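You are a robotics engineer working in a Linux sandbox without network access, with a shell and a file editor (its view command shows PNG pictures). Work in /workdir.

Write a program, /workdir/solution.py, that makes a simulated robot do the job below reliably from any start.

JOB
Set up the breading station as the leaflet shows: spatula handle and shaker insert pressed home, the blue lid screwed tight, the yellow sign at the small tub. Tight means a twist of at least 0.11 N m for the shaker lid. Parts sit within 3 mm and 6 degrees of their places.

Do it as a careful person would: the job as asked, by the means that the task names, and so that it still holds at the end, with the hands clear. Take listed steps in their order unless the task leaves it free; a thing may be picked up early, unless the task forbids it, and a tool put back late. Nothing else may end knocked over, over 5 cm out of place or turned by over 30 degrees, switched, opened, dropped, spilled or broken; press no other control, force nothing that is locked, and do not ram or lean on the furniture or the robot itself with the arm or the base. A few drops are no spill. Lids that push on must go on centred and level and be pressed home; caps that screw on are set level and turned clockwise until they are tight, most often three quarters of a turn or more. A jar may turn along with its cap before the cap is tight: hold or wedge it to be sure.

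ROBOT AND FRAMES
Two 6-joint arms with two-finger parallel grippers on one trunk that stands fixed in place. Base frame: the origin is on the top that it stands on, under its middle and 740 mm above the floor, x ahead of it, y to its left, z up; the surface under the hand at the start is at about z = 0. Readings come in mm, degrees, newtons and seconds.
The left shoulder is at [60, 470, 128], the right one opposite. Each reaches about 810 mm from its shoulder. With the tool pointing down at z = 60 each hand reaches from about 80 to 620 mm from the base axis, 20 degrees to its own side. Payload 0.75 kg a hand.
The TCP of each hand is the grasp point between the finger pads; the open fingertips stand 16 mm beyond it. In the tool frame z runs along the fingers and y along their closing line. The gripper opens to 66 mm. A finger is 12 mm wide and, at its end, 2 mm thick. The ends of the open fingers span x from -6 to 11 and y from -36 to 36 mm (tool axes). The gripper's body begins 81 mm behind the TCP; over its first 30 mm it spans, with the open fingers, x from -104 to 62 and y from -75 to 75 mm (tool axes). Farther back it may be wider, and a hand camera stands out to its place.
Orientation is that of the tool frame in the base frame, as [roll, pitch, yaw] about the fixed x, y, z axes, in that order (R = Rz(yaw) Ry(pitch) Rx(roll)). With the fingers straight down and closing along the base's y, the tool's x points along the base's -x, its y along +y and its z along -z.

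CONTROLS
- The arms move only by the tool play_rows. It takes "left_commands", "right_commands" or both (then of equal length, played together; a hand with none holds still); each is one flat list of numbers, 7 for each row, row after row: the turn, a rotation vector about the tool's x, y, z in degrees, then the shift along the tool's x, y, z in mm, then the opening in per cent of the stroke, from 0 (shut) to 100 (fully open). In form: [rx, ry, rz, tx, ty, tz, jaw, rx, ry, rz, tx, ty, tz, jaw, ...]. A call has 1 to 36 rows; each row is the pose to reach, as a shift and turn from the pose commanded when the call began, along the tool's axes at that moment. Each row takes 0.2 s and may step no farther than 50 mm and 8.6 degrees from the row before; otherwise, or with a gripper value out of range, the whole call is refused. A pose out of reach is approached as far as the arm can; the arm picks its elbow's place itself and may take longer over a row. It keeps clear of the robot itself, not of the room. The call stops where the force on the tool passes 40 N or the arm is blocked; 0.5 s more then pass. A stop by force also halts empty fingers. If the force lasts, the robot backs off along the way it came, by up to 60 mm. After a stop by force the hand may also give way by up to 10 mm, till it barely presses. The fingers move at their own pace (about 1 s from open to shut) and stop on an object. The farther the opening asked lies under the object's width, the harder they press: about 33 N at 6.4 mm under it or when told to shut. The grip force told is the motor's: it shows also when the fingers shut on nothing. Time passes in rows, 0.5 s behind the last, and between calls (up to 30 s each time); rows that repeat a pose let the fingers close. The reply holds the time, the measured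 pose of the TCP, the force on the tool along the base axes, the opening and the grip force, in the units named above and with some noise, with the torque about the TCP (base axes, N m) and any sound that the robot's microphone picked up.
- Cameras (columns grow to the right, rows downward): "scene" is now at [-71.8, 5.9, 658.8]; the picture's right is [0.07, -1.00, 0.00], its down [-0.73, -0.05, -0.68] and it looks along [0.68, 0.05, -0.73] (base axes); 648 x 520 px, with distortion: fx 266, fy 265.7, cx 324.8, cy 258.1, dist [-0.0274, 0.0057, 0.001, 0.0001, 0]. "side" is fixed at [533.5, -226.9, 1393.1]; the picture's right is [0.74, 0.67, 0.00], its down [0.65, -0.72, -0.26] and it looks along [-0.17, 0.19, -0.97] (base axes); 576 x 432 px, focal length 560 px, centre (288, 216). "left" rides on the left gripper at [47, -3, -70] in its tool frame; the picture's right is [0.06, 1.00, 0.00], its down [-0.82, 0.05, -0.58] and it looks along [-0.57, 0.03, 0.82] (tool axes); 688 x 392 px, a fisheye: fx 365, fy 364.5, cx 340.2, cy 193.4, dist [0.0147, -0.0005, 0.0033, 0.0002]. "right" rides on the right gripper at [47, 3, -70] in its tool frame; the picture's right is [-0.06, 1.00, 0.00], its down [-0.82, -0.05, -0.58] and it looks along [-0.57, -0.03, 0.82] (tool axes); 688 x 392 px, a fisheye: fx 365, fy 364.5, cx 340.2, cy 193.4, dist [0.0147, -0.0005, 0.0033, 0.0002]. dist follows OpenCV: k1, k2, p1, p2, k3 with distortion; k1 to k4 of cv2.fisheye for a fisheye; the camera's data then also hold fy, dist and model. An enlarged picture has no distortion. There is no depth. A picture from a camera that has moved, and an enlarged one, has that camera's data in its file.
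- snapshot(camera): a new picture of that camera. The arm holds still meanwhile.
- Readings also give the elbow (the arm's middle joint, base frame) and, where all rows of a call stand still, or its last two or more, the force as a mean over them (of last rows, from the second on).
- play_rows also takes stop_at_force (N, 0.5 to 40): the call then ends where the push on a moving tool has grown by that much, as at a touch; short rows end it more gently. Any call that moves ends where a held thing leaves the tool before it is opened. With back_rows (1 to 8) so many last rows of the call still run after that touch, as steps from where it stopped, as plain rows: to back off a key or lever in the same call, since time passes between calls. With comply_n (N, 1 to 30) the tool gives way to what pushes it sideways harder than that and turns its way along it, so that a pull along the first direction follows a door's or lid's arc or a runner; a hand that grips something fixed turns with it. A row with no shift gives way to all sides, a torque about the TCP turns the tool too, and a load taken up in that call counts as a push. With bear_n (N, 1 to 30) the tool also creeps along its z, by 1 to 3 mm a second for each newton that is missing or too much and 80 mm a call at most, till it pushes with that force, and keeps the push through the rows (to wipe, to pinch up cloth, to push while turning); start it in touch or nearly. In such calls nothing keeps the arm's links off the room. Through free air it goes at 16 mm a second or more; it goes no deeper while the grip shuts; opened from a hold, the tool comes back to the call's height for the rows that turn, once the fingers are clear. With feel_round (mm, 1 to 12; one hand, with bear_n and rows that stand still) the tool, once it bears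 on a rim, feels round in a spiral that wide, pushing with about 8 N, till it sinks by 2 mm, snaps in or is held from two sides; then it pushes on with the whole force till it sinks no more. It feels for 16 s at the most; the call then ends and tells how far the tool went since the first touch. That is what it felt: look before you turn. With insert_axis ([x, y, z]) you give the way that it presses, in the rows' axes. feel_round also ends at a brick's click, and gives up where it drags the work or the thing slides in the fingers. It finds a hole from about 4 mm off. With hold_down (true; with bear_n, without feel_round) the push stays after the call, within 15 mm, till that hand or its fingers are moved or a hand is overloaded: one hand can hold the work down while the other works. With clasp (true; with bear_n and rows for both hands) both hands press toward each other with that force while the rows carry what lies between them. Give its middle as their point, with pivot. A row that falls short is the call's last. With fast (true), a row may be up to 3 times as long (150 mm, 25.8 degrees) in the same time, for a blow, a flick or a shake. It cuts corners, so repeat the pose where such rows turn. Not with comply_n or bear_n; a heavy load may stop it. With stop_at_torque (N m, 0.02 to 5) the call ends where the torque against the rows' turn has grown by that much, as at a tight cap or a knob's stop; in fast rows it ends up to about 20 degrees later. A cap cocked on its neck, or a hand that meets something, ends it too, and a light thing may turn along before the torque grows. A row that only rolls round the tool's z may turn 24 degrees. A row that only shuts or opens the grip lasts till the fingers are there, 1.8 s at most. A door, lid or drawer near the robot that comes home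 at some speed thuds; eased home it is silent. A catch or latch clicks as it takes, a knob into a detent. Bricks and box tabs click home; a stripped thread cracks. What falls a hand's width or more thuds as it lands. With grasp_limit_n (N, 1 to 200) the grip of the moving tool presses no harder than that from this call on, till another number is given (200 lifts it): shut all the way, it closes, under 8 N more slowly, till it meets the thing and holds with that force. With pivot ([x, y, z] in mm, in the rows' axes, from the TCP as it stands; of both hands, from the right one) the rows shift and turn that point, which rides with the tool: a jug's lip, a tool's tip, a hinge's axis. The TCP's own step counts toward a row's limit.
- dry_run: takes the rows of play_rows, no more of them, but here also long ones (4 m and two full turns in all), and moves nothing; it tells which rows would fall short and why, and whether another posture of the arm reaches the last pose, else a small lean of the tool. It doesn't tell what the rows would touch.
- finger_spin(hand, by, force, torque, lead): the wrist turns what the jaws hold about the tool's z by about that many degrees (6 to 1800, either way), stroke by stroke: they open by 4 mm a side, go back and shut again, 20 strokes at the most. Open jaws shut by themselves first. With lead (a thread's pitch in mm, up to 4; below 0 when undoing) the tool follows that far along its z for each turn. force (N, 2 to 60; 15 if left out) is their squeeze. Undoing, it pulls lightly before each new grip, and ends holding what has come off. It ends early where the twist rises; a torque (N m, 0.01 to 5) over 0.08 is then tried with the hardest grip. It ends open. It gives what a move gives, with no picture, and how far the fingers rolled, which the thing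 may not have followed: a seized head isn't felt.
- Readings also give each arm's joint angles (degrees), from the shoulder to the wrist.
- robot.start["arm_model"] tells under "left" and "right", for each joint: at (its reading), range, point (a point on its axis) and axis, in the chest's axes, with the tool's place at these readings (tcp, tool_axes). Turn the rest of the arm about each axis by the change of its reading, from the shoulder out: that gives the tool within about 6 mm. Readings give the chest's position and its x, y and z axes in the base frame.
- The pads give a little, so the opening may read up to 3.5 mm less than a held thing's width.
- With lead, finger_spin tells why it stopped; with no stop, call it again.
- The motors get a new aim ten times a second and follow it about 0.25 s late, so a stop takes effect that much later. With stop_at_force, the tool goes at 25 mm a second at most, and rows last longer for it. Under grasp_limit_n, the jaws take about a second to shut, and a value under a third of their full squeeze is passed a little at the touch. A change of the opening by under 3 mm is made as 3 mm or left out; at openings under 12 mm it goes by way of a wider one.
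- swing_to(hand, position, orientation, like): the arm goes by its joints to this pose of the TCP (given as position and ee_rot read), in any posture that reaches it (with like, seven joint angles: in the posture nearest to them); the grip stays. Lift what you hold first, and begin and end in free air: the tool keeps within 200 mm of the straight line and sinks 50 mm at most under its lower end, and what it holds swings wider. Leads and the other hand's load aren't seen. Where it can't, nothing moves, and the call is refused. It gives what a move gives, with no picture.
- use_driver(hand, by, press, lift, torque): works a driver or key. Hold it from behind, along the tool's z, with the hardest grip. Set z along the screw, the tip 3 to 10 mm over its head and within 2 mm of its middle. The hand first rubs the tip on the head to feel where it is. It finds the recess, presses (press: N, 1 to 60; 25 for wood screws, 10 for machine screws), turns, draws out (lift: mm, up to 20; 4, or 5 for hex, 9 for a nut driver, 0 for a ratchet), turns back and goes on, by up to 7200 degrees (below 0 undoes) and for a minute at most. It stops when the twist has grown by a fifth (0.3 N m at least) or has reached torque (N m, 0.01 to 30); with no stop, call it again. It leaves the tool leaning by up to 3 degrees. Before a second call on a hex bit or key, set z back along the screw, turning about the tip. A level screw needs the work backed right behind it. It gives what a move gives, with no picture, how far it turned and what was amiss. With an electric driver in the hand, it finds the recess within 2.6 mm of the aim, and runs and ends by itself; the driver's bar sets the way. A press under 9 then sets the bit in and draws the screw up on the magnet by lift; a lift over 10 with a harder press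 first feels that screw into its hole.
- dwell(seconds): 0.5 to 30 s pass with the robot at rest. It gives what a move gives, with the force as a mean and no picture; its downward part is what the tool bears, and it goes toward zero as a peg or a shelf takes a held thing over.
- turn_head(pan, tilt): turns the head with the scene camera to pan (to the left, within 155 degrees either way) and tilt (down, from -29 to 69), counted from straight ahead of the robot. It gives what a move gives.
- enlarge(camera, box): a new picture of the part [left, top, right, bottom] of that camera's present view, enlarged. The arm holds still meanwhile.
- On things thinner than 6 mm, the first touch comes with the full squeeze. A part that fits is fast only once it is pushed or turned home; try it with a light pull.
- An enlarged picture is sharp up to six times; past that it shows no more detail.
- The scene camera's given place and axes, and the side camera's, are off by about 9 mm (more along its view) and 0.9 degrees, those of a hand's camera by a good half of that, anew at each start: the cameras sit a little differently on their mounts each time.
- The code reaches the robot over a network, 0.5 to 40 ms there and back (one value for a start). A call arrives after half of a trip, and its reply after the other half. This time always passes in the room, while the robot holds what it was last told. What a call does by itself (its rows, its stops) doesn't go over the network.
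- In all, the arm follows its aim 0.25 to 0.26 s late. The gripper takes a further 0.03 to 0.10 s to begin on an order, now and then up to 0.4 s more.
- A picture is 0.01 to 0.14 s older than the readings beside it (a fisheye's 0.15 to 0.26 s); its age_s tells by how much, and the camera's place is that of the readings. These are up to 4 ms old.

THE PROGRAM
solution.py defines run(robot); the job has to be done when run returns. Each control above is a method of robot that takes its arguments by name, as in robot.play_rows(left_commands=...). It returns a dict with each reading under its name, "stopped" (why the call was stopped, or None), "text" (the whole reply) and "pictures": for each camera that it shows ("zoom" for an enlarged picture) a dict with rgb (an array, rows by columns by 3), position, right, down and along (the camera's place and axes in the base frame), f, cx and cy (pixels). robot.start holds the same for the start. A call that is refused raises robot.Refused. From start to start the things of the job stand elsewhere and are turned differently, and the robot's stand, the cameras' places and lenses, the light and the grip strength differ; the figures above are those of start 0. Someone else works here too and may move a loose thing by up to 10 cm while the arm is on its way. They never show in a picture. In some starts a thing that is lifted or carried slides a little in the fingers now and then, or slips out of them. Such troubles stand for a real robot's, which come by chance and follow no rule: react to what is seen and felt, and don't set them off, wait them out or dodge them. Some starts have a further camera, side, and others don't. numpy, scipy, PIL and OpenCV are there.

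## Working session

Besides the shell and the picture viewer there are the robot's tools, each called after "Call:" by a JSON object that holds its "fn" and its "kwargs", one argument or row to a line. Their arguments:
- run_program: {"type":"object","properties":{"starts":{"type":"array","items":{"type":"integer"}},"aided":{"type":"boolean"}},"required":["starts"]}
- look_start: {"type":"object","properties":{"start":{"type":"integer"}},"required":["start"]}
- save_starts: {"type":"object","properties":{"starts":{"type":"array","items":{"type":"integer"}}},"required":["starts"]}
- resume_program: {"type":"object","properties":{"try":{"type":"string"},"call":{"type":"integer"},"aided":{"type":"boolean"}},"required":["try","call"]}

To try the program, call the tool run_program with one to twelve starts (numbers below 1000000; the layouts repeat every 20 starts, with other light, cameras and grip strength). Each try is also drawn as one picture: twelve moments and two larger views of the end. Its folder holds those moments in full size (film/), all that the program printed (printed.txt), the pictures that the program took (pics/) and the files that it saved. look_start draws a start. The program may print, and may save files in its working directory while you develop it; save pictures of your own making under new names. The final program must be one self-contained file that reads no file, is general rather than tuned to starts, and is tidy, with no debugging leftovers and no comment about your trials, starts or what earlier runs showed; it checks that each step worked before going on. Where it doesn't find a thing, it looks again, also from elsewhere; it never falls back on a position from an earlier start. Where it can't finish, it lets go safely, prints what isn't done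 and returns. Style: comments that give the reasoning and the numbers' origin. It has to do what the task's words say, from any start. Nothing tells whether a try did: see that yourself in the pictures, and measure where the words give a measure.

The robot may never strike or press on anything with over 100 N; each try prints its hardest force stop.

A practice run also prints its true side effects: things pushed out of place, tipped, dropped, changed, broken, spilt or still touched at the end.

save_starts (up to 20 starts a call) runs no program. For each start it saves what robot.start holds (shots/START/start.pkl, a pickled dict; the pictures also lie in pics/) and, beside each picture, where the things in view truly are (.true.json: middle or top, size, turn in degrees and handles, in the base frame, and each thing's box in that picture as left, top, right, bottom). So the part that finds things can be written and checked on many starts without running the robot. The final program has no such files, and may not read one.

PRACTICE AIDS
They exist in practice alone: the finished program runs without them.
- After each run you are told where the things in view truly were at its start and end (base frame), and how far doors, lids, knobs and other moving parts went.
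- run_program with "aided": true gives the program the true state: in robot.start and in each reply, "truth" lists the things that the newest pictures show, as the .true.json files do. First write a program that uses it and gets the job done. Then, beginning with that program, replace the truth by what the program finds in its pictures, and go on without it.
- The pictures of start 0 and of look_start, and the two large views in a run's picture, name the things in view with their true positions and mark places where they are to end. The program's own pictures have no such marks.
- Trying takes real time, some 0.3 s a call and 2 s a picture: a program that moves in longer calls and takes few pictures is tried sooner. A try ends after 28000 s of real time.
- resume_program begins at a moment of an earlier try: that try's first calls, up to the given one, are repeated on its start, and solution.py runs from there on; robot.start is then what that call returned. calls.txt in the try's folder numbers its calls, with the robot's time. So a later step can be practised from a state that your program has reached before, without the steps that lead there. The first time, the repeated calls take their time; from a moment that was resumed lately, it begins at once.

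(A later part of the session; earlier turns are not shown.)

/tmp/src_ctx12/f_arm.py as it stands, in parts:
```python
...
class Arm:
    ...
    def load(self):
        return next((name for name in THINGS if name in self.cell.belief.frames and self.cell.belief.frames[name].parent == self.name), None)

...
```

```bash
cd /workdir && python3 - <<'E'
import json,glob
f=sorted(glob.glob('shots/17/*/*scene*.true.json')+glob.glob('shots/17/*scene*.true.json'))
print(f)
d=json.load(open(f[0]))
print(json.dumps(d)[:5000])
E
ls runs/031_start8017/ runs/031_start8017/pics | head -20; ls runs/031_start8017/pics | wc -l
```

```text
['shots/17/pics/000_scene.true.json']
{"time_s": 0.0, "things": [{"name": "breading board", "centre": [336.0, 67.0, 27.0], "size": [310.0, 230.0, 54.0], "yaw": -179.0, "tilt": 0, "foot_top_z": [0.0, 54.0], "box": [260, 191, 383, 322]}, {"name": "small breading tub", "centre": [286.0, 468.0, 26.0], "size": [105.0, 105.0, 44.0], "yaw": -87.0, "tilt": 0, "foot_top_z": [4.0, 48.0], "box": [104, 215, 171, 265]}, {"name": "mayo sign", "centre": [283.0, 347.0, 25.0], "size": [50.0, 5.0, 42.0], "yaw": -87.0, "tilt": 0, "foot_top_z": [4.0, 46.0], "box": [178, 242, 207, 255]}, {"name": "large breading tub", "centre": [451.0, 467.0, 29.0], "size": [130.0, 130.0, 50.0], "yaw": -87.0, "tilt": 0, "foot_top_z": [4.0, 54.0], "box": [130, 158, 203, 211]}, {"name": "crumbs sign", "centre": [363.0, 352.0, 25.0], "size": [50.0, 5.0, 42.0], "yaw": -87.0, "tilt": 0, "foot_top_z": [4.0, 46.0], "box": [190, 212, 217, 225]}, {"name": "crumb sifter", "centre": [434.0, -173.0, 33.0], "size": [112.0, 112.0, 58.0], "yaw": -76.0, "tilt": 0, "foot_top_z": [4.0, 62.0], "box": [408, 205, 470, 249]}, {"name": "spatula head", "centre": [357.0, -302.0, 42.0], "size": [48.0, 12.0, 75.0],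 "yaw": -76.0, "tilt": 0, "foot_top_z": [4.0, 79.0], "box": [493, 240, 527, 257]}, {"name": "herb shaker", "centre": [312.0, -182.0, 50.0], "size": [50.0, 50.0, 91.0], "yaw": -76.0, "tilt": 0, "foot_top_z": [4.0, 95.0], "box": [429, 243, 468, 284]}, {"name": "spatula handle", "centre": [477.0, -281.0, 89.0], "size": [14.0, 6.0, 170.0], "yaw": -76.0, "tilt": 2, "foot_top_z": [4.0, 174.0], "box": [487, 193, 497, 210]}, {"name": "shaker insert", "centre": [233.0, -206.0, 10.0], "size": [39.0, 39.0, 11.0], "yaw": -76.0, "tilt": 0, "foot_top_z": [4.0, 15.0], "box": [446, 299, 469, 319]}, {"name": "shaker lid", "centre": [262.0, -302.0, 17.0], "size": [49.0, 49.0, 25.0], "yaw": -76.0, "tilt": 0, "foot_top_z": [4.0, 29.0], "box": [492, 286, 523, 314]}, {"name": "utensil tray", "centre": [362.0, -237.0, 22.0], "size": [240.0, 330.0, 44.0], "yaw": -76.0, "tilt": 0, "foot_top_z": [0.0, 44.0], "box": [399, 195, 554, 335]}, {"name": "breading station leaflet", "centre": [623.0, 67.0, 133.0], "size": [420.0, 193.0, 265.0], "yaw": -90.0, "tilt": 0, "foot_top_z": [0.0, 265.0], "box": [254, 44, 454, 197]}, {"name": "tub tray", "centre": [378.0, 428.0, 7.0], "size": [240.0, 330.0, 14.0], "yaw": -87.0, "tilt": 0, "foot_top_z": [0.0, 14.0], "box": [98, 163, 242, 282]}]}
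runs/031_start8017/:
calls.txt
film
film.png
pics
printed.txt
solution.py

runs/031_start8017/pics:
000_left.json
000_left.png
000_right.json
000_right.png
000_scene.json
000_scene.png
000_side.json
000_side.png
009_scene.json
009_scene.png
010_scene.json
480
```

```bash
cd /workdir && sed -n 1,300p src/j_job.py
```

```text
# ---------------------------------------------------------------------------------------------
# The job, in the leaflet's order.
# ---------------------------------------------------------------------------------------------

class Seat:
    """Where a part belongs: on which base, where its foot lies there, how deep it goes in, by how much it may be off
    as it enters (the gap round it and the chamfers that lead it in), how high it rests before it is made fast, and which
    part has to be there first. A roomy seat does not bring its part to the middle."""

    def __init__(self, base, foot, depth, play, loose=0.0, after=None):
        self.base, self.local, self.depth, self.play, self.loose = base, pose(foot), depth, play, loose
        self.after, self.roomy = after or base, play >= 4


def on_board(name, play):
    x, y, _, _, top, _ = HOLDERS[name]
    return Seat("board", (x, y, BOARD_TOP), top - BOARD_TOP, play)


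SEATS = {
    "spatula head": on_board("spatula head", 2.6),
    "spatula handle": Seat("spatula head", (0, 0, 55), 20, 1.8, loose=4.0),
    "shaker": on_board("shaker", 2.8),
    "insert": Seat("shaker", (0, 0, 82.6), 8, 2.0, loose=1.5),
    "lid": Seat("shaker", (0, 0, 72.4), 21, 2.2, loose=6.0, after="insert"),
    "small tub": on_board("small tub", 4.0),
    "large tub": on_board("large tub", 4.0),
    # It is aimed at the board, since its room in the tub and the tub's in its holder add up to over 3 mm.
    "sifter": Seat("board", (*HOLDERS["large tub"][:2], BOARD_TOP + 5.2), 45, 4.0, after="large tub"),
    "yellow sign": on_board("yellow sign", 2.6),
    "orange sign": on_board("orange sign", 2.6),
}
# N, tried in turn till the fit snaps. With the joints' friction, more than 30 would run into the robot's own stop at 40.
PRESSES, PUSHES = {"spatula handle": (11, 15, 19), "insert": (18, 23, 27)}, (19, 24, 27, 30)
LID_TURNS = [Grasp([0, 0, 15], Y, 49.2, 8, lean, abs(lean) / 30) for lean in leans(48, 6)]
HANDLE_TOPS = [Grasp([0, 0, height], Y, 6, 10, lean, (160 - height) / 20, play=36) for height in (160, 130) for lean in leans(90, 15)]
LEAD = 4.0  # mm that the lid sinks in a turn
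# N m at which a stroke stops, and the slow one that checks it: well over the 0.11 asked, and under the 0.33 at which the pads slip.
TWISTS = (0.16, 0.2)
TRIES, MENDS, STEPS = 14, 4, 70  # at most: tries for one part, pushes on it or nudges upright, and steps in all


class Job(Scout):
    def __init__(self, robot):
        super().__init__(robot)
        self.seated, self.fast = {"board"}, set()  # the parts in their seats, and those that are pressed or screwed home
        self.tries, self.pushes, self.straightenings = collections.Counter(), collections.Counter(), 0
        self.setbacks = 0  # mishaps since a hand last took something
        self.idle = False  # nothing is left that can be done

    # ----- Taking a thing

    def landmarks(self, name):
        """The two standing things nearest to a thing."""
        others = [other for other in self.belief.things() if other not in (name, "leaflet", *self.cell.doubtful)
                  and not any(self.belief.rides_on(other, hand) for hand in self.arms)]
        return sorted(others, key=lambda other: least_gap(self.belief.blocks([name]), self.belief.blocks([other]), 300))[:2]

    def sight(self, arm, name):
        """Looks at a thing from just in front of it, and once more and wider if the two cameras do not agree."""
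        for slack in (1.5, 8):
            self.belief.loosen(name, scatter_of(slack, slack, 0.2, 0.3, 0.3, slack))
            far = self.cell.look("scene", [name, arm.name], np.r_[self.cell.corners(name, 5 + 2 * slack), self.fingers(arm)])[name]
            near = self.cell.look(arm.name, [name, *self.landmarks(name)])[name]
            note_state(self, name, arm)  #DBG
            if (far or near) and (False not in (far, near) or slack > 5):
                return
        if not self.holder(name):
            self.cell.lose(name)
        raise Trouble(f"the {name} is not where it was")

    def close_on(self, arm, name, grasp, goal):
        arm.settle_at(goal @ pose(Z * grasp.sink), (1.4, 2.0), grasp.pad)
        arm.grip(0)
        note(f"   gripped {name}: {arm.opening}")  #DBG
        # The opening reads up to 3.5 mm less than the width.
        if not max(grasp.width - 5, grasp.width / 3) < arm.opening < grasp.width + 2.5:
            raise Trouble(f"the fingers did not get the {name}")

    def standoff(self, arm, name, tool):
        """Joint angles from which to go in to a grasp. A loose thing may be moved meanwhile, so if it can be,
        the fingers wait higher than its top."""
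        top, obstacles = self.cell.corners(name)[:, 2].max(), self.planner.obstacles(arm=self.cell.other(arm))
        for back in (45, 60, 75, 90):
            joints = arm.joints_for(tool @ pose(Z * -back))
            if arm.strain(joints) == np.inf or self.planner.room(arm, joints, STROKE, obstacles) < 4:
                break
            if arm.blocks(joints, STROKE)[0][..., 2].min() > top + 6:
                return joints
        return arm.joints_for(tool @ BACK)

    def reach_in(self, arm, name, grasp, place):
        """Comes near a thing, looks at it and shuts the fingers on it. place() tells its pose as it is then known."""
        self.travel(arm, self.standoff(arm, name, place() @ grasp.pose))
        self.sight(arm, name)
        if grasp.opening < STROKE:
            arm.grip(grasp.opening)
        goal = place() @ grasp.pose
        stopped = arm.follow([arm.joints_for(goal @ pose(Z * -short)) for short in (36, 18, 0)], 15.0, touching=True)
        short = difference(arm.tool, goal)[:3]
        if stopped or short @ goal[:3, 2] > 7 or np.linalg.norm(short) > 12:
            arm.ease()
            raise Trouble(f"the {arm.name} hand met something on its way to the {name}")
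        arm.resync()
        self.close_on(arm, name, grasp, goal)

    def take(self, arm, name, grasp):
        """Takes a thing from where it stands, or from the other hand."""
        self.reach_in(arm, name, grasp, lambda: self.belief.pose(name))
        # The pads centre it between them and square it to their faces; along them it stays where it was.
        self.belief.hang(name, arm.name)
        lever = carried(self.belief.frames[name].local[:3, 3] - grasp.pad)
        self.belief.loosen(name, lever @ scatter_of(1, 3, 1, 4, 2, 4) @ lever.T)
        self.belief.assume(name, arm.name, inverse(grasp.pose), lever @ scatter_of(9, 0.7, 9, 1.5, 15, 1.5) @ lever.T)
        arm.grasp, arm.held_at = grasp, arm.opening

    def holder(self, name):
        return next((arm for arm in self.arms.values() if arm.load == name), None)

    def let_go(self, arm, opening):
        arm.grip(opening)
        self.slide(arm, arm.tool @ BACK)

    def rise_for(self, name):
        """How far a thing has to be lifted to be clear of all round it."""
        obstacles, blocks = self.planner.obstacles(but=[name]), self.belief.blocks([name])
        return next((rise for rise in range(20, 90, 5) if least_gap(blocks + Z * rise, obstacles) > 15), 90)

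    def pick(self, arm, name, grasp, rise):
        """Takes and lifts a thing. One that binds in its stand would take the tray along; it is then set back."""
        support = self.belief.frames[name].parent
        self.take(arm, name, grasp)
        start, self.setbacks = arm.tool, 0
        stopped = arm.follow(arm.line(shifted(start, Z * rise)), 12.0, touching=True)
        short = rise - (arm.tool[2, 3] - start[2, 3])
        note(f"   lifted {name}, short by {short:.1f}")  #DBG
        if stopped or short > 12 or (name in IN_STANDS and support in SUPPORTS and not self.track(support)):
            arm.follow(arm.line(start), 12.0, touching=True)
            arm.ease()
            self.belief.hang(name, support)
            self.cell.lose(name)
            raise Trouble(f"the {name} did not come free")
        arm.resync()

    def may_have_slid(self, arm, amount=1.0):
        """A held thing can slide along the pads and turn about their closing line; a tub that is held by a wall also droops."""
        lever = carried(self.belief.frames[arm.load].local[:3, 3] - arm.grasp.pad)
        droop = 2.0 if THINGS[arm.load].shape.milky else 0.7
        self.belief.loosen(arm.load, amount ** 2 * lever @ scatter_of(2, 0.3, 2, droop, 3, droop) @ lever.T)

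    def hand_over(self, giver, taker, grasp, meeting):
        name = giver.load
        self.travel(giver, giver.joints_for(meeting @ inverse(self.belief.frames[name].local)))
        self.may_have_slid(giver, 2.0)
        self.cell.look("scene", [name, giver.name], np.r_[self.cell.corners(name, 15), self.fingers(giver)])
        self.cell.look(giver.name, [name])
        self.take(taker, name, grasp)
        self.let_go(giver, giver.grasp.opening)

    # ----- Setting a thing in its seat

    def seat_pose(self, name, spin=0.0):
        return self.belief.pose(SEATS[name].base) @ SEATS[name].local @ pose(rotation=Z * spin)

    def mouth(self, name):
        """Points round the opening that a part goes into, and round the part's foot just above it."""
        seat, size = SEATS[name], THINGS[name].high[:2] * 2
        return apply(self.seat_pose(name), block(*(size + 3), seat.depth + 1, seat.depth + 14))

    def inspect(self, name, cameras, arm):
        """Looks at a part and its seat. True if the part shows in most of the pictures that can tell, and its base in one."""
        mouth, base = self.mouth(name), SEATS[name].base
        around = np.r_[self.cell.corners(name, 8), mouth + 25 * unit(mouth - mouth.mean(0))]
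        marks, sights = [base, name] if base == "board" else [base, "board", name], []
        for camera in cameras:
            sights.append(self.cell.look(camera, marks, None if camera == arm.name else around))
        note_state(self, name, arm)  #DBG
        part, under = ([sight[mark] for sight in sights] for mark in (name, base))
        return part.count(True) >= max(1, part.count(False)) and (True in under or False not in under)

    def inspect_held(self, arm, cameras, slid):
        name = arm.load
        self.may_have_slid(arm, slid)
        if not self.inspect(name, cameras, arm):
            self.track("board")
            self.may_have_slid(arm, 4.0)
            if not self.inspect(name, cameras, arm):
                raise Trouble(f"the {name} and its place are not both to be seen")
        # The plan leaves the hand some millimetres of room round the seat, which a bigger slide would use up.
        slip = self.belief.frames[name].local @ arm.grasp.pose
        if np.linalg.norm(apply(slip, arm.grasp.pad) - arm.grasp.pad) > 9 or np.linalg.norm(turn_of(slip)) > 9:
            raise Trouble(f"the {name} has slid in the fingers")

    def spin_of(self, name):
        """Of the turns in its seat that a part's symmetry allows, the one that it is nearest to."""
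        yaw = yaw_of(inverse(self.seat_pose(name)) @ self.belief.pose(name))
        return yaw - wrap(yaw, THINGS[name].period or 1e-6)

    def miss(self, name):
        """By how much a part is off its seat: across, in height and in turn."""
        off = difference(self.seat_pose(name, self.spin_of(name)), self.belief.pose(name))
        note(f"   off {name}: {off.round(1)}")  #DBG
        return np.linalg.norm(off[:2]), off[2], np.linalg.norm(off[3:])

    def sits(self, name):
        """The job allows 3 mm and 6 degrees. A part that is all the way down is held closer than that across by its seat.
        One that was found seated from close by, or has snapped home, is not doubted over a view's errors."""
        (across, height, askew), slack = self.miss(name), 8 if name in self.fast else 2 if name in self.seated else 0
        return across < 5 + slack and askew < 5 + slack and -13 < height < 2.5 + slack + SEATS[name].loose

    def assume_in_seat(self, name, drop):
        """Once let go a part rights itself and drops some or all of what is left of its way."""
        seat = SEATS[name]
        place = shifted(seat.local @ pose(rotation=Z * self.spin_of(name)), Z * drop / 2)
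        self.belief.put(name, Frame(seat.base, place), scatter_of(1.5, 1.5, 1 + drop / 3, 1.5, 1.5, 2))

    def mark_seated(self, name):
        """Nothing sinks below its seat. A view that has it there has taken the rim of the seat for the part's own."""
        self.belief.hang(name, SEATS[name].base)
        if self.height(name) < -3:
            self.assume_in_seat(name, 0.0)
        self.seated.add(name)

    def height(self, name):
        return self.belief.pose(name)[2, 3] - self.seat_pose(name)[2, 3]

    def tool_for(self, arm, spin, height):
        return shifted(self.seat_pose(arm.load, spin), Z * height) @ inverse(self.belief.frames[arm.load].local)

    def watchers(self, arm, name):
        """The cameras for a fit. For a close one the other hand comes to look on from the side."""
        other = self.cell.other(arm)
        outlook = None if SEATS[name].roomy else self.planner.outlook(other, self.mouth(name))[1]
        if outlook is None:
            return ["scene", arm.name]
        self.travel(other, outlook)
        self.cell.look(other.name, ["board"])
        return ["scene", arm.name, other.name]

    def line_up(self, arm, spin):
        """Brings the held part to just above its seat, checked by sight. Returns the cameras that see it there."""
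        name = arm.load
        seat = SEATS[name]
        self.travel(arm, arm.joints_for(self.tool_for(arm, spin, seat.depth + 22)))
        cameras = self.watchers(arm, name)
        self.inspect_held(arm, cameras, 1.5)
        for attempt in range(4):
            goal = self.tool_for(arm, spin, seat.depth + 4)
            if arm.strain(arm.joints_for(goal)) == np.inf:
                raise Trouble(f"the {arm.name} hand cannot reach the {name}'s place")
            if attempt == 0 or self.miss(name)[2] > 1.5:
                self.slide(arm, goal, 8.0)
            arm.settle_at(goal, (seat.play / 3, 2.5), self.belief.frames[name].local[:3, 3])
            self.inspect_held(arm, cameras, 0.4)
            across, _, askew = self.miss(name)
            if across < seat.play / 2 and askew < 2.5:
                break
        return cameras

    def lower(self, arm, spin):
        """Lowers the held part in short steps. Where it lags 4 mm behind them it has met something, and the hand feels
        round for the way on. Returns whether it has gone in."""
        name = arm.load
        seat, aim, feels = SEATS[name], self.height(name), 0
        end = 7 if seat.roomy else seat.loose + 0.8
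        while self.height(name) > end and aim > seat.loose - 3:
            aim = max(aim - (5 if aim > seat.depth - 8 else 8), seat.loose - 3)
            stopped = arm.follow(arm.line(self.tool_for(arm, spin, aim)), 6.0, touching=True)
            self.miss(name)  #DBG
            if stopped or self.height(name) > max(aim + 4, seat.loose + max(2.5, seat.depth / 8)):
                if feels == 2:
                    break
                arm.bear(6 if name in PRESSES else 12, feel_round=2.5)
                arm.ease()
                self.miss(name)  #DBG
                aim, feels = self.height(name), feels + 1
        if seat.roomy and self.height(name) <= end:
            # A hand that presses on drifts aside by 2 mm, so the last of the way is made in fine steps, to just short of a touch.
            arm.settle_at(self.tool_for(arm, spin, 1.0), (0.6, 1.2), self.belief.frames[name].local[:3, 3])
        return self.height(name) < (4 if seat.roomy else min(seat.depth - 3, seat.loose + seat.depth / 3))

    def press(self, arm, name, forces):
        """Presses harder and harder till the fit snaps home."""
        for force in forces:
            if "snap" in self.cell.sounds or arm.bear(force, 8):
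                break
        if "snap" in self.cell.sounds:
            self.fast.add(name)

    def set_down(self, arm, spin):
        name = arm.load
        seat, cameras = SEATS[name], self.line_up(arm, spin)
        checkpoint(self, f"lined up {name}", spin=spin, cameras=cameras)  #DBG
        self.cell.sounds = ""
        if not self.lower(arm, spin):
            self.slide(arm, shifted(arm.tool, Z * (seat.depth + 15 - self.height(name))), 8.0)
            raise Trouble(f"the {name} did not go in")
        if name in PRESSES:
```

```bash
cd /workdir && sed -n 300,570p src/j_job.py
```

```text
        if name in PRESSES:
            self.press(arm, name, PRESSES[name])
        arm.ease()
        self.miss(name)  #DBG
        self.assume_in_seat(name, max(self.height(name), 0))
        self.let_go(arm, arm.grasp.release)
        self.track("board")
        if seat.base != "board":
            self.belief.loosen(seat.base, scatter_of(0.5, 0.5, 0, 0.4, 0.4, 0.7))
        if not self.inspect(name, cameras, arm) and name not in self.fast:
            self.cell.lose(name)
            raise Trouble(f"the {name} is not seen in its place")
        if not self.sits(name):
            raise Trouble(f"the {name} does not sit right")
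        self.mark_seated(name)
        note(f"   SEATED {name} fast {name in self.fast}")  #DBG

    def put_aside(self, arm):
        """Sets a load down gently on a free spot, to be taken anew or to leave the hand empty."""
        name, tool = arm.load, self.planner.parking(arm)
        self.rest(self.cell.other(arm))
        self.travel(arm, arm.joints_for(shifted(tool, Z * 30)))
        arm.follow(arm.line(tool), 5.0, touching=True)
        arm.ease()
        self.belief.hang(name, None)
        self.cell.lose(name)
        self.let_go(arm, arm.grasp.release)

    def in_the_way(self, name):
        """A loose part that has come to lie on a thing or on its seat, or None."""
        places = [(self.seat_pose(name), 0)] + [(self.belief.pose(name), 12)] * (self.holder(name) is None)
        way = np.concatenate([apply(place, THINGS[name].blocks) + Z * rise for place, first in places for rise in range(first, 50, 6)])
        loose = [other for other in PARTS if other not in (name, *self.seated, *self.cell.doubtful)]
        return next((other for other in loose if least_gap(self.belief.blocks([other]), way) < -1), None)

    def move_away(self, name):
        arm, grasp = self.planner.reach_for(name, GRASPS[name] + odd_grasps(name), True)
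        self.rest(self.cell.other(arm))
        self.pick(arm, name, grasp, self.rise_for(name))
        self.put_aside(arm)

    def bring(self, name):
        holder = self.holder(name)
        rise = 0 if holder else self.rise_for(name)
        plan = functools.partial(self.planner.transfer, name, self.seat_pose(name), (rise, SEATS[name].depth + 22), holder)
        try:
            (arm, grasp), second, spin = plan()
        except NoPlan:
            if name != REVERSIBLE or holder:
                raise
            self.belief.frames[name].local = THINGS[name].upside_down(self.belief.frames[name].local)
            (arm, grasp), second, spin = plan()
        self.rest(self.cell.other(arm))
        if holder:
            arm.grasp = grasp
        else:
            self.pick(arm, name, grasp, rise)
        if second:
            self.hand_over(arm, *second)
            self.rest(arm)
            arm = second[0]
        if spin is not None:
            self.set_down(arm, spin)

    # ----- Making things fast

    def push_home(self, name):
        """Where the grip was too weak to press a part home, the shut fingertips push on its top."""
        self.pushes[name] += 1
        top = THINGS[name].high[2]
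        arm, grasp = self.planner.reach_for(name, [Grasp([0, 0, top], Y, 0, 0, lean) for lean in leans(48, 6)])
        self.rest(self.cell.other(arm))
        self.travel(arm, arm.joints_for(shifted(self.belief.pose(name) @ grasp.pose, Z * 30)))
        arm.grip(0)
        self.sight(arm, name)
        goal = shifted(self.belief.pose(name) @ grasp.pose, Z * 7)
        self.slide(arm, goal, 8.0)
        arm.settle_at(goal, (0.9, 2.5), grasp.pad)
        self.cell.sounds = ""
        self.press(arm, name, PUSHES)
        arm.ease()
        self.slide(arm, shifted(arm.tool, Z * 35))
        self.track("board")
        if name not in self.fast:
            raise Trouble(f"the {name} did not snap home")

    def upright(self):
        """The handle's pose with the spatula upright in its holder."""
        head, handle = "spatula head", "spatula handle"
        return self.seat_pose(head, self.spin_of(head)) @ SEATS[handle].local @ pose(rotation=Z * self.spin_of(handle))

    def leans(self):
        """The head has a millimetre of play in its holder. So the spatula may lean by 3 degrees, with the handle's middle 5 mm off."""
        middle = THINGS["spatula handle"].middle
        return np.linalg.norm((apply(self.belief.pose("spatula handle"), middle) - apply(self.upright(), middle))[:2]) > 2.2

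    def straighten(self):
        """The fingers shut where the handle's top belongs and so set the spatula upright, as it stays on its blunt edge."""
        name = "spatula handle"
        self.straightenings += 1
        arm, grasp = self.planner.reach_for(name, HANDLE_TOPS, True)
        self.rest(self.cell.other(arm))
        self.reach_in(arm, name, grasp, self.upright)
        self.assume_in_seat("spatula head", 0.0)
        self.assume_in_seat(name, 0.0)
        self.let_go(arm, grasp.opening)
        self.track("board")
        for camera, around in (("scene", np.r_[self.cell.corners(name, 15), self.cell.corners("spatula head", 15)]), (arm.name, None)):
            self.cell.look(camera, ["board", name, "spatula head"], around)
        note(f"NOTE straightened {difference(self.upright(), self.belief.pose(name)).round(1)} still {self.leans()}"); note_state(self, name)  #DBG

    def screw(self):
        """The shaker stands too far off for upright fingers, so the hand swings round the lid's axis, stroke by stroke.
        The square holder keeps the shaker from turning along. The lid is tight when two strokes in a row end on the twist."""
        def axis():
            return pose(self.belief.pose("lid")[:3, 3])

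        arm, stroke = self.planner.stroke(axis(), LID_TURNS, ["lid", "insert", "shaker"])
        self.rest(self.cell.other(arm))
        self.reach_in(arm, "lid", stroke[0], axis)
        turned, stiff = 0.0, False
        while True:
            start, middle = arm.tool, axis()
            stations = [arm.joints_for(shifted(middle, -Z * (0.5 + LEAD * k / 36)) @ grasp.pose) for k, grasp in enumerate(stroke)]
            stopped = arm.follow(stations[1:], 6.0 if stiff else 11.0, touching=True, stop_at_torque=TWISTS[stiff])
            went = -difference(start, arm.tool)[5]
            if not stopped:
                arm.ease()
            tight, stiff, turned = stiff and "torque" in str(stopped) and went < 30, "torque" in str(stopped), turned + went
            arm.grip(STROKE)
            self.belief.frames["lid"].local[2, 3] -= np.clip(LEAD * went / 360, 0, max(self.height("lid"), 0))
            self.belief.loosen("lid", scatter_of(0, 0, 0.7, 0, 0, 0))
            seen = self.watch_lid(arm)
            note(f"   screw went {went:.0f} {stopped} height {self.height('lid'):.1f} seen {seen}")  #DBG
            # It takes a turn and a half; after two and a half it is only spinning.
            if tight or not seen or turned > 900 or (stopped and not stiff):
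                break
            back = stroke[min(int(went / 10), len(stroke) - 1)::-1] if went > 0 else stroke[:1]
            if arm.follow([arm.joints_for(axis() @ grasp.pose) for grasp in back], 14.0):
                raise Trouble(f"the {arm.name} hand met something beside the lid")
            self.close_on(arm, "lid", stroke[0], axis() @ stroke[0].pose)
        self.let_go(arm, STROKE)
        if not tight or self.height("lid") > SEATS["lid"].loose / 2:
            raise Trouble("the lid is not screwed down tight")
        self.fast.add("lid")

    def watch_lid(self, arm):
        self.track("board")
        self.belief.loosen("shaker", scatter_of(0.4, 0.4, 0, 0.3, 0.3, 0.7))
        return self.inspect("lid", ["scene", arm.name], arm)

    # ----- The whole

    def is_done(self, name):
        return name in self.seated and (name in self.fast or not SEATS[name].loose)

    def review(self):
        """Takes from the pictures which parts sit in their seats: one may have fallen into its own, or been knocked out."""
        self.survey(covered=["insert"] if "lid" in self.seated else [])
        for name, seat in SEATS.items():
            if name in self.cell.doubtful:
                continue
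            if seat.after in self.seated and self.sits(name):
                note(f"   SEATED {name} fast {name in self.fast} by review") if name not in self.seated else 0  #DBG
                self.mark_seated(name)
            else:
                note(f"NOTE unseated {name}") if name in self.seated else 0  #DBG
                self.seated.discard(name)
                self.fast.discard(name)

    def is_due(self, name):
        """Whether a part is still to be done and can be."""
        given_up = name in self.cell.doubtful or self.tries[name] >= TRIES or self.pushes[name] >= MENDS
        return not self.is_done(name) and not given_up and SEATS[name].after in self.seated

    def step(self):
        """Goes on with what a hand holds, or else with the first part that is due."""
        holder = next((arm for arm in self.arms.values() if arm.load), None)
        if holder:
            self.go_on(holder.load, holder)
            return
        self.review()
        due = [name for name in SEATS if self.is_due(name)]
        if any(self.misses[name] < HUNTS for name in self.cell.doubtful):
            return
        if "spatula handle" in self.fast - set(self.cell.doubtful) and self.leans() and self.straightenings < MENDS:
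            self.straighten()
        elif due:
            self.go_on(due[0], None)
        else:
            self.idle = True

    def go_on(self, name, holder):
        """Seats a part and makes it fast, or first clears the way for that."""
        checkpoint(self, f"before {name} {self.tries[name]}")  #DBG
        self.tries[name] += 1
        blocker = name not in self.seated and self.in_the_way(name)
        try:
            if holder and (blocker or self.setbacks >= 3 or self.tries[name] > TRIES):
                self.put_aside(holder)
            elif blocker:
                self.move_away(blocker)
            elif name not in self.seated:
                if holder:
                    self.relocate("board")
                self.bring(name)
        except NoPlan:
            # Planning again helps only if the part lies otherwise than believed, so it is sought anew, a few times.
            self.tries[name] += 3
            if not holder:
                self.cell.lose(blocker or name)
            raise
        if name in self.seated and not self.is_done(name):
            checkpoint(self, f"seated {name}")  #DBG
            if name == "lid":
                self.screw()
            else:
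                self.push_home(name)

    def draw_back(self, arm):
        """After a mishap the fingers may be shut on something or stand right at it; they leave it along their length."""
        if arm.load or self.is_resting(arm):
            return
        if arm.jaw == 0 and arm.opening > 0.5:
            arm.grip(min(arm.opening + 12, STROKE))
        obstacles, joints = self.planner.obstacles(arm=self.cell.other(arm)), arm.joints_for(arm.tool @ BACK)
        now, then = (self.planner.room(arm, posture, arm.opening, obstacles) for posture in (arm.joints, joints))
        if arm.strain(joints) < np.inf and then > min(now, 10) - 1:
            self.slide(arm, arm.tool @ BACK)

    def attempt(self, action, *arguments):
        """Runs an action and returns whether it went well. After a mishap it tells of it and frees the hands."""
        try:
            action(*arguments)
            return True
        except (Trouble, np.linalg.LinAlgError) as trouble:
            note(f"TROUBLE {trouble}")  #DBG
            checkpoint(self, f"trouble {self.cell.robot.calls}")  #DBG
            print(trouble)
        self.setbacks += 1
        for arm in self.arms.values():
            with contextlib.suppress(Trouble):
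                self.draw_back(arm)
        return False

    def prepare(self):
        self.find_furniture()
        for arm in self.arms.values():
            self.attempt(self.calibrate, arm)
            self.rest(arm)

    def work(self):
        for _ in range(STEPS):
            self.attempt(self.step)
            if self.idle:
                return
        for arm in self.arms.values():
            if arm.load:
                self.attempt(self.put_aside, arm)
        self.attempt(self.rest, *self.arms.values())

    def run(self):
        self.attempt(self.clear_view)
        if any(self.attempt(self.prepare) for _ in range(3)):
            self.work()
        undone = [name for name in SEATS if not self.is_done(name) or name in self.cell.doubtful]
        print("Not done: " + ", ".join(undone) if undone else "The station is set up.")


def run(robot):
    Job(robot).run()
```

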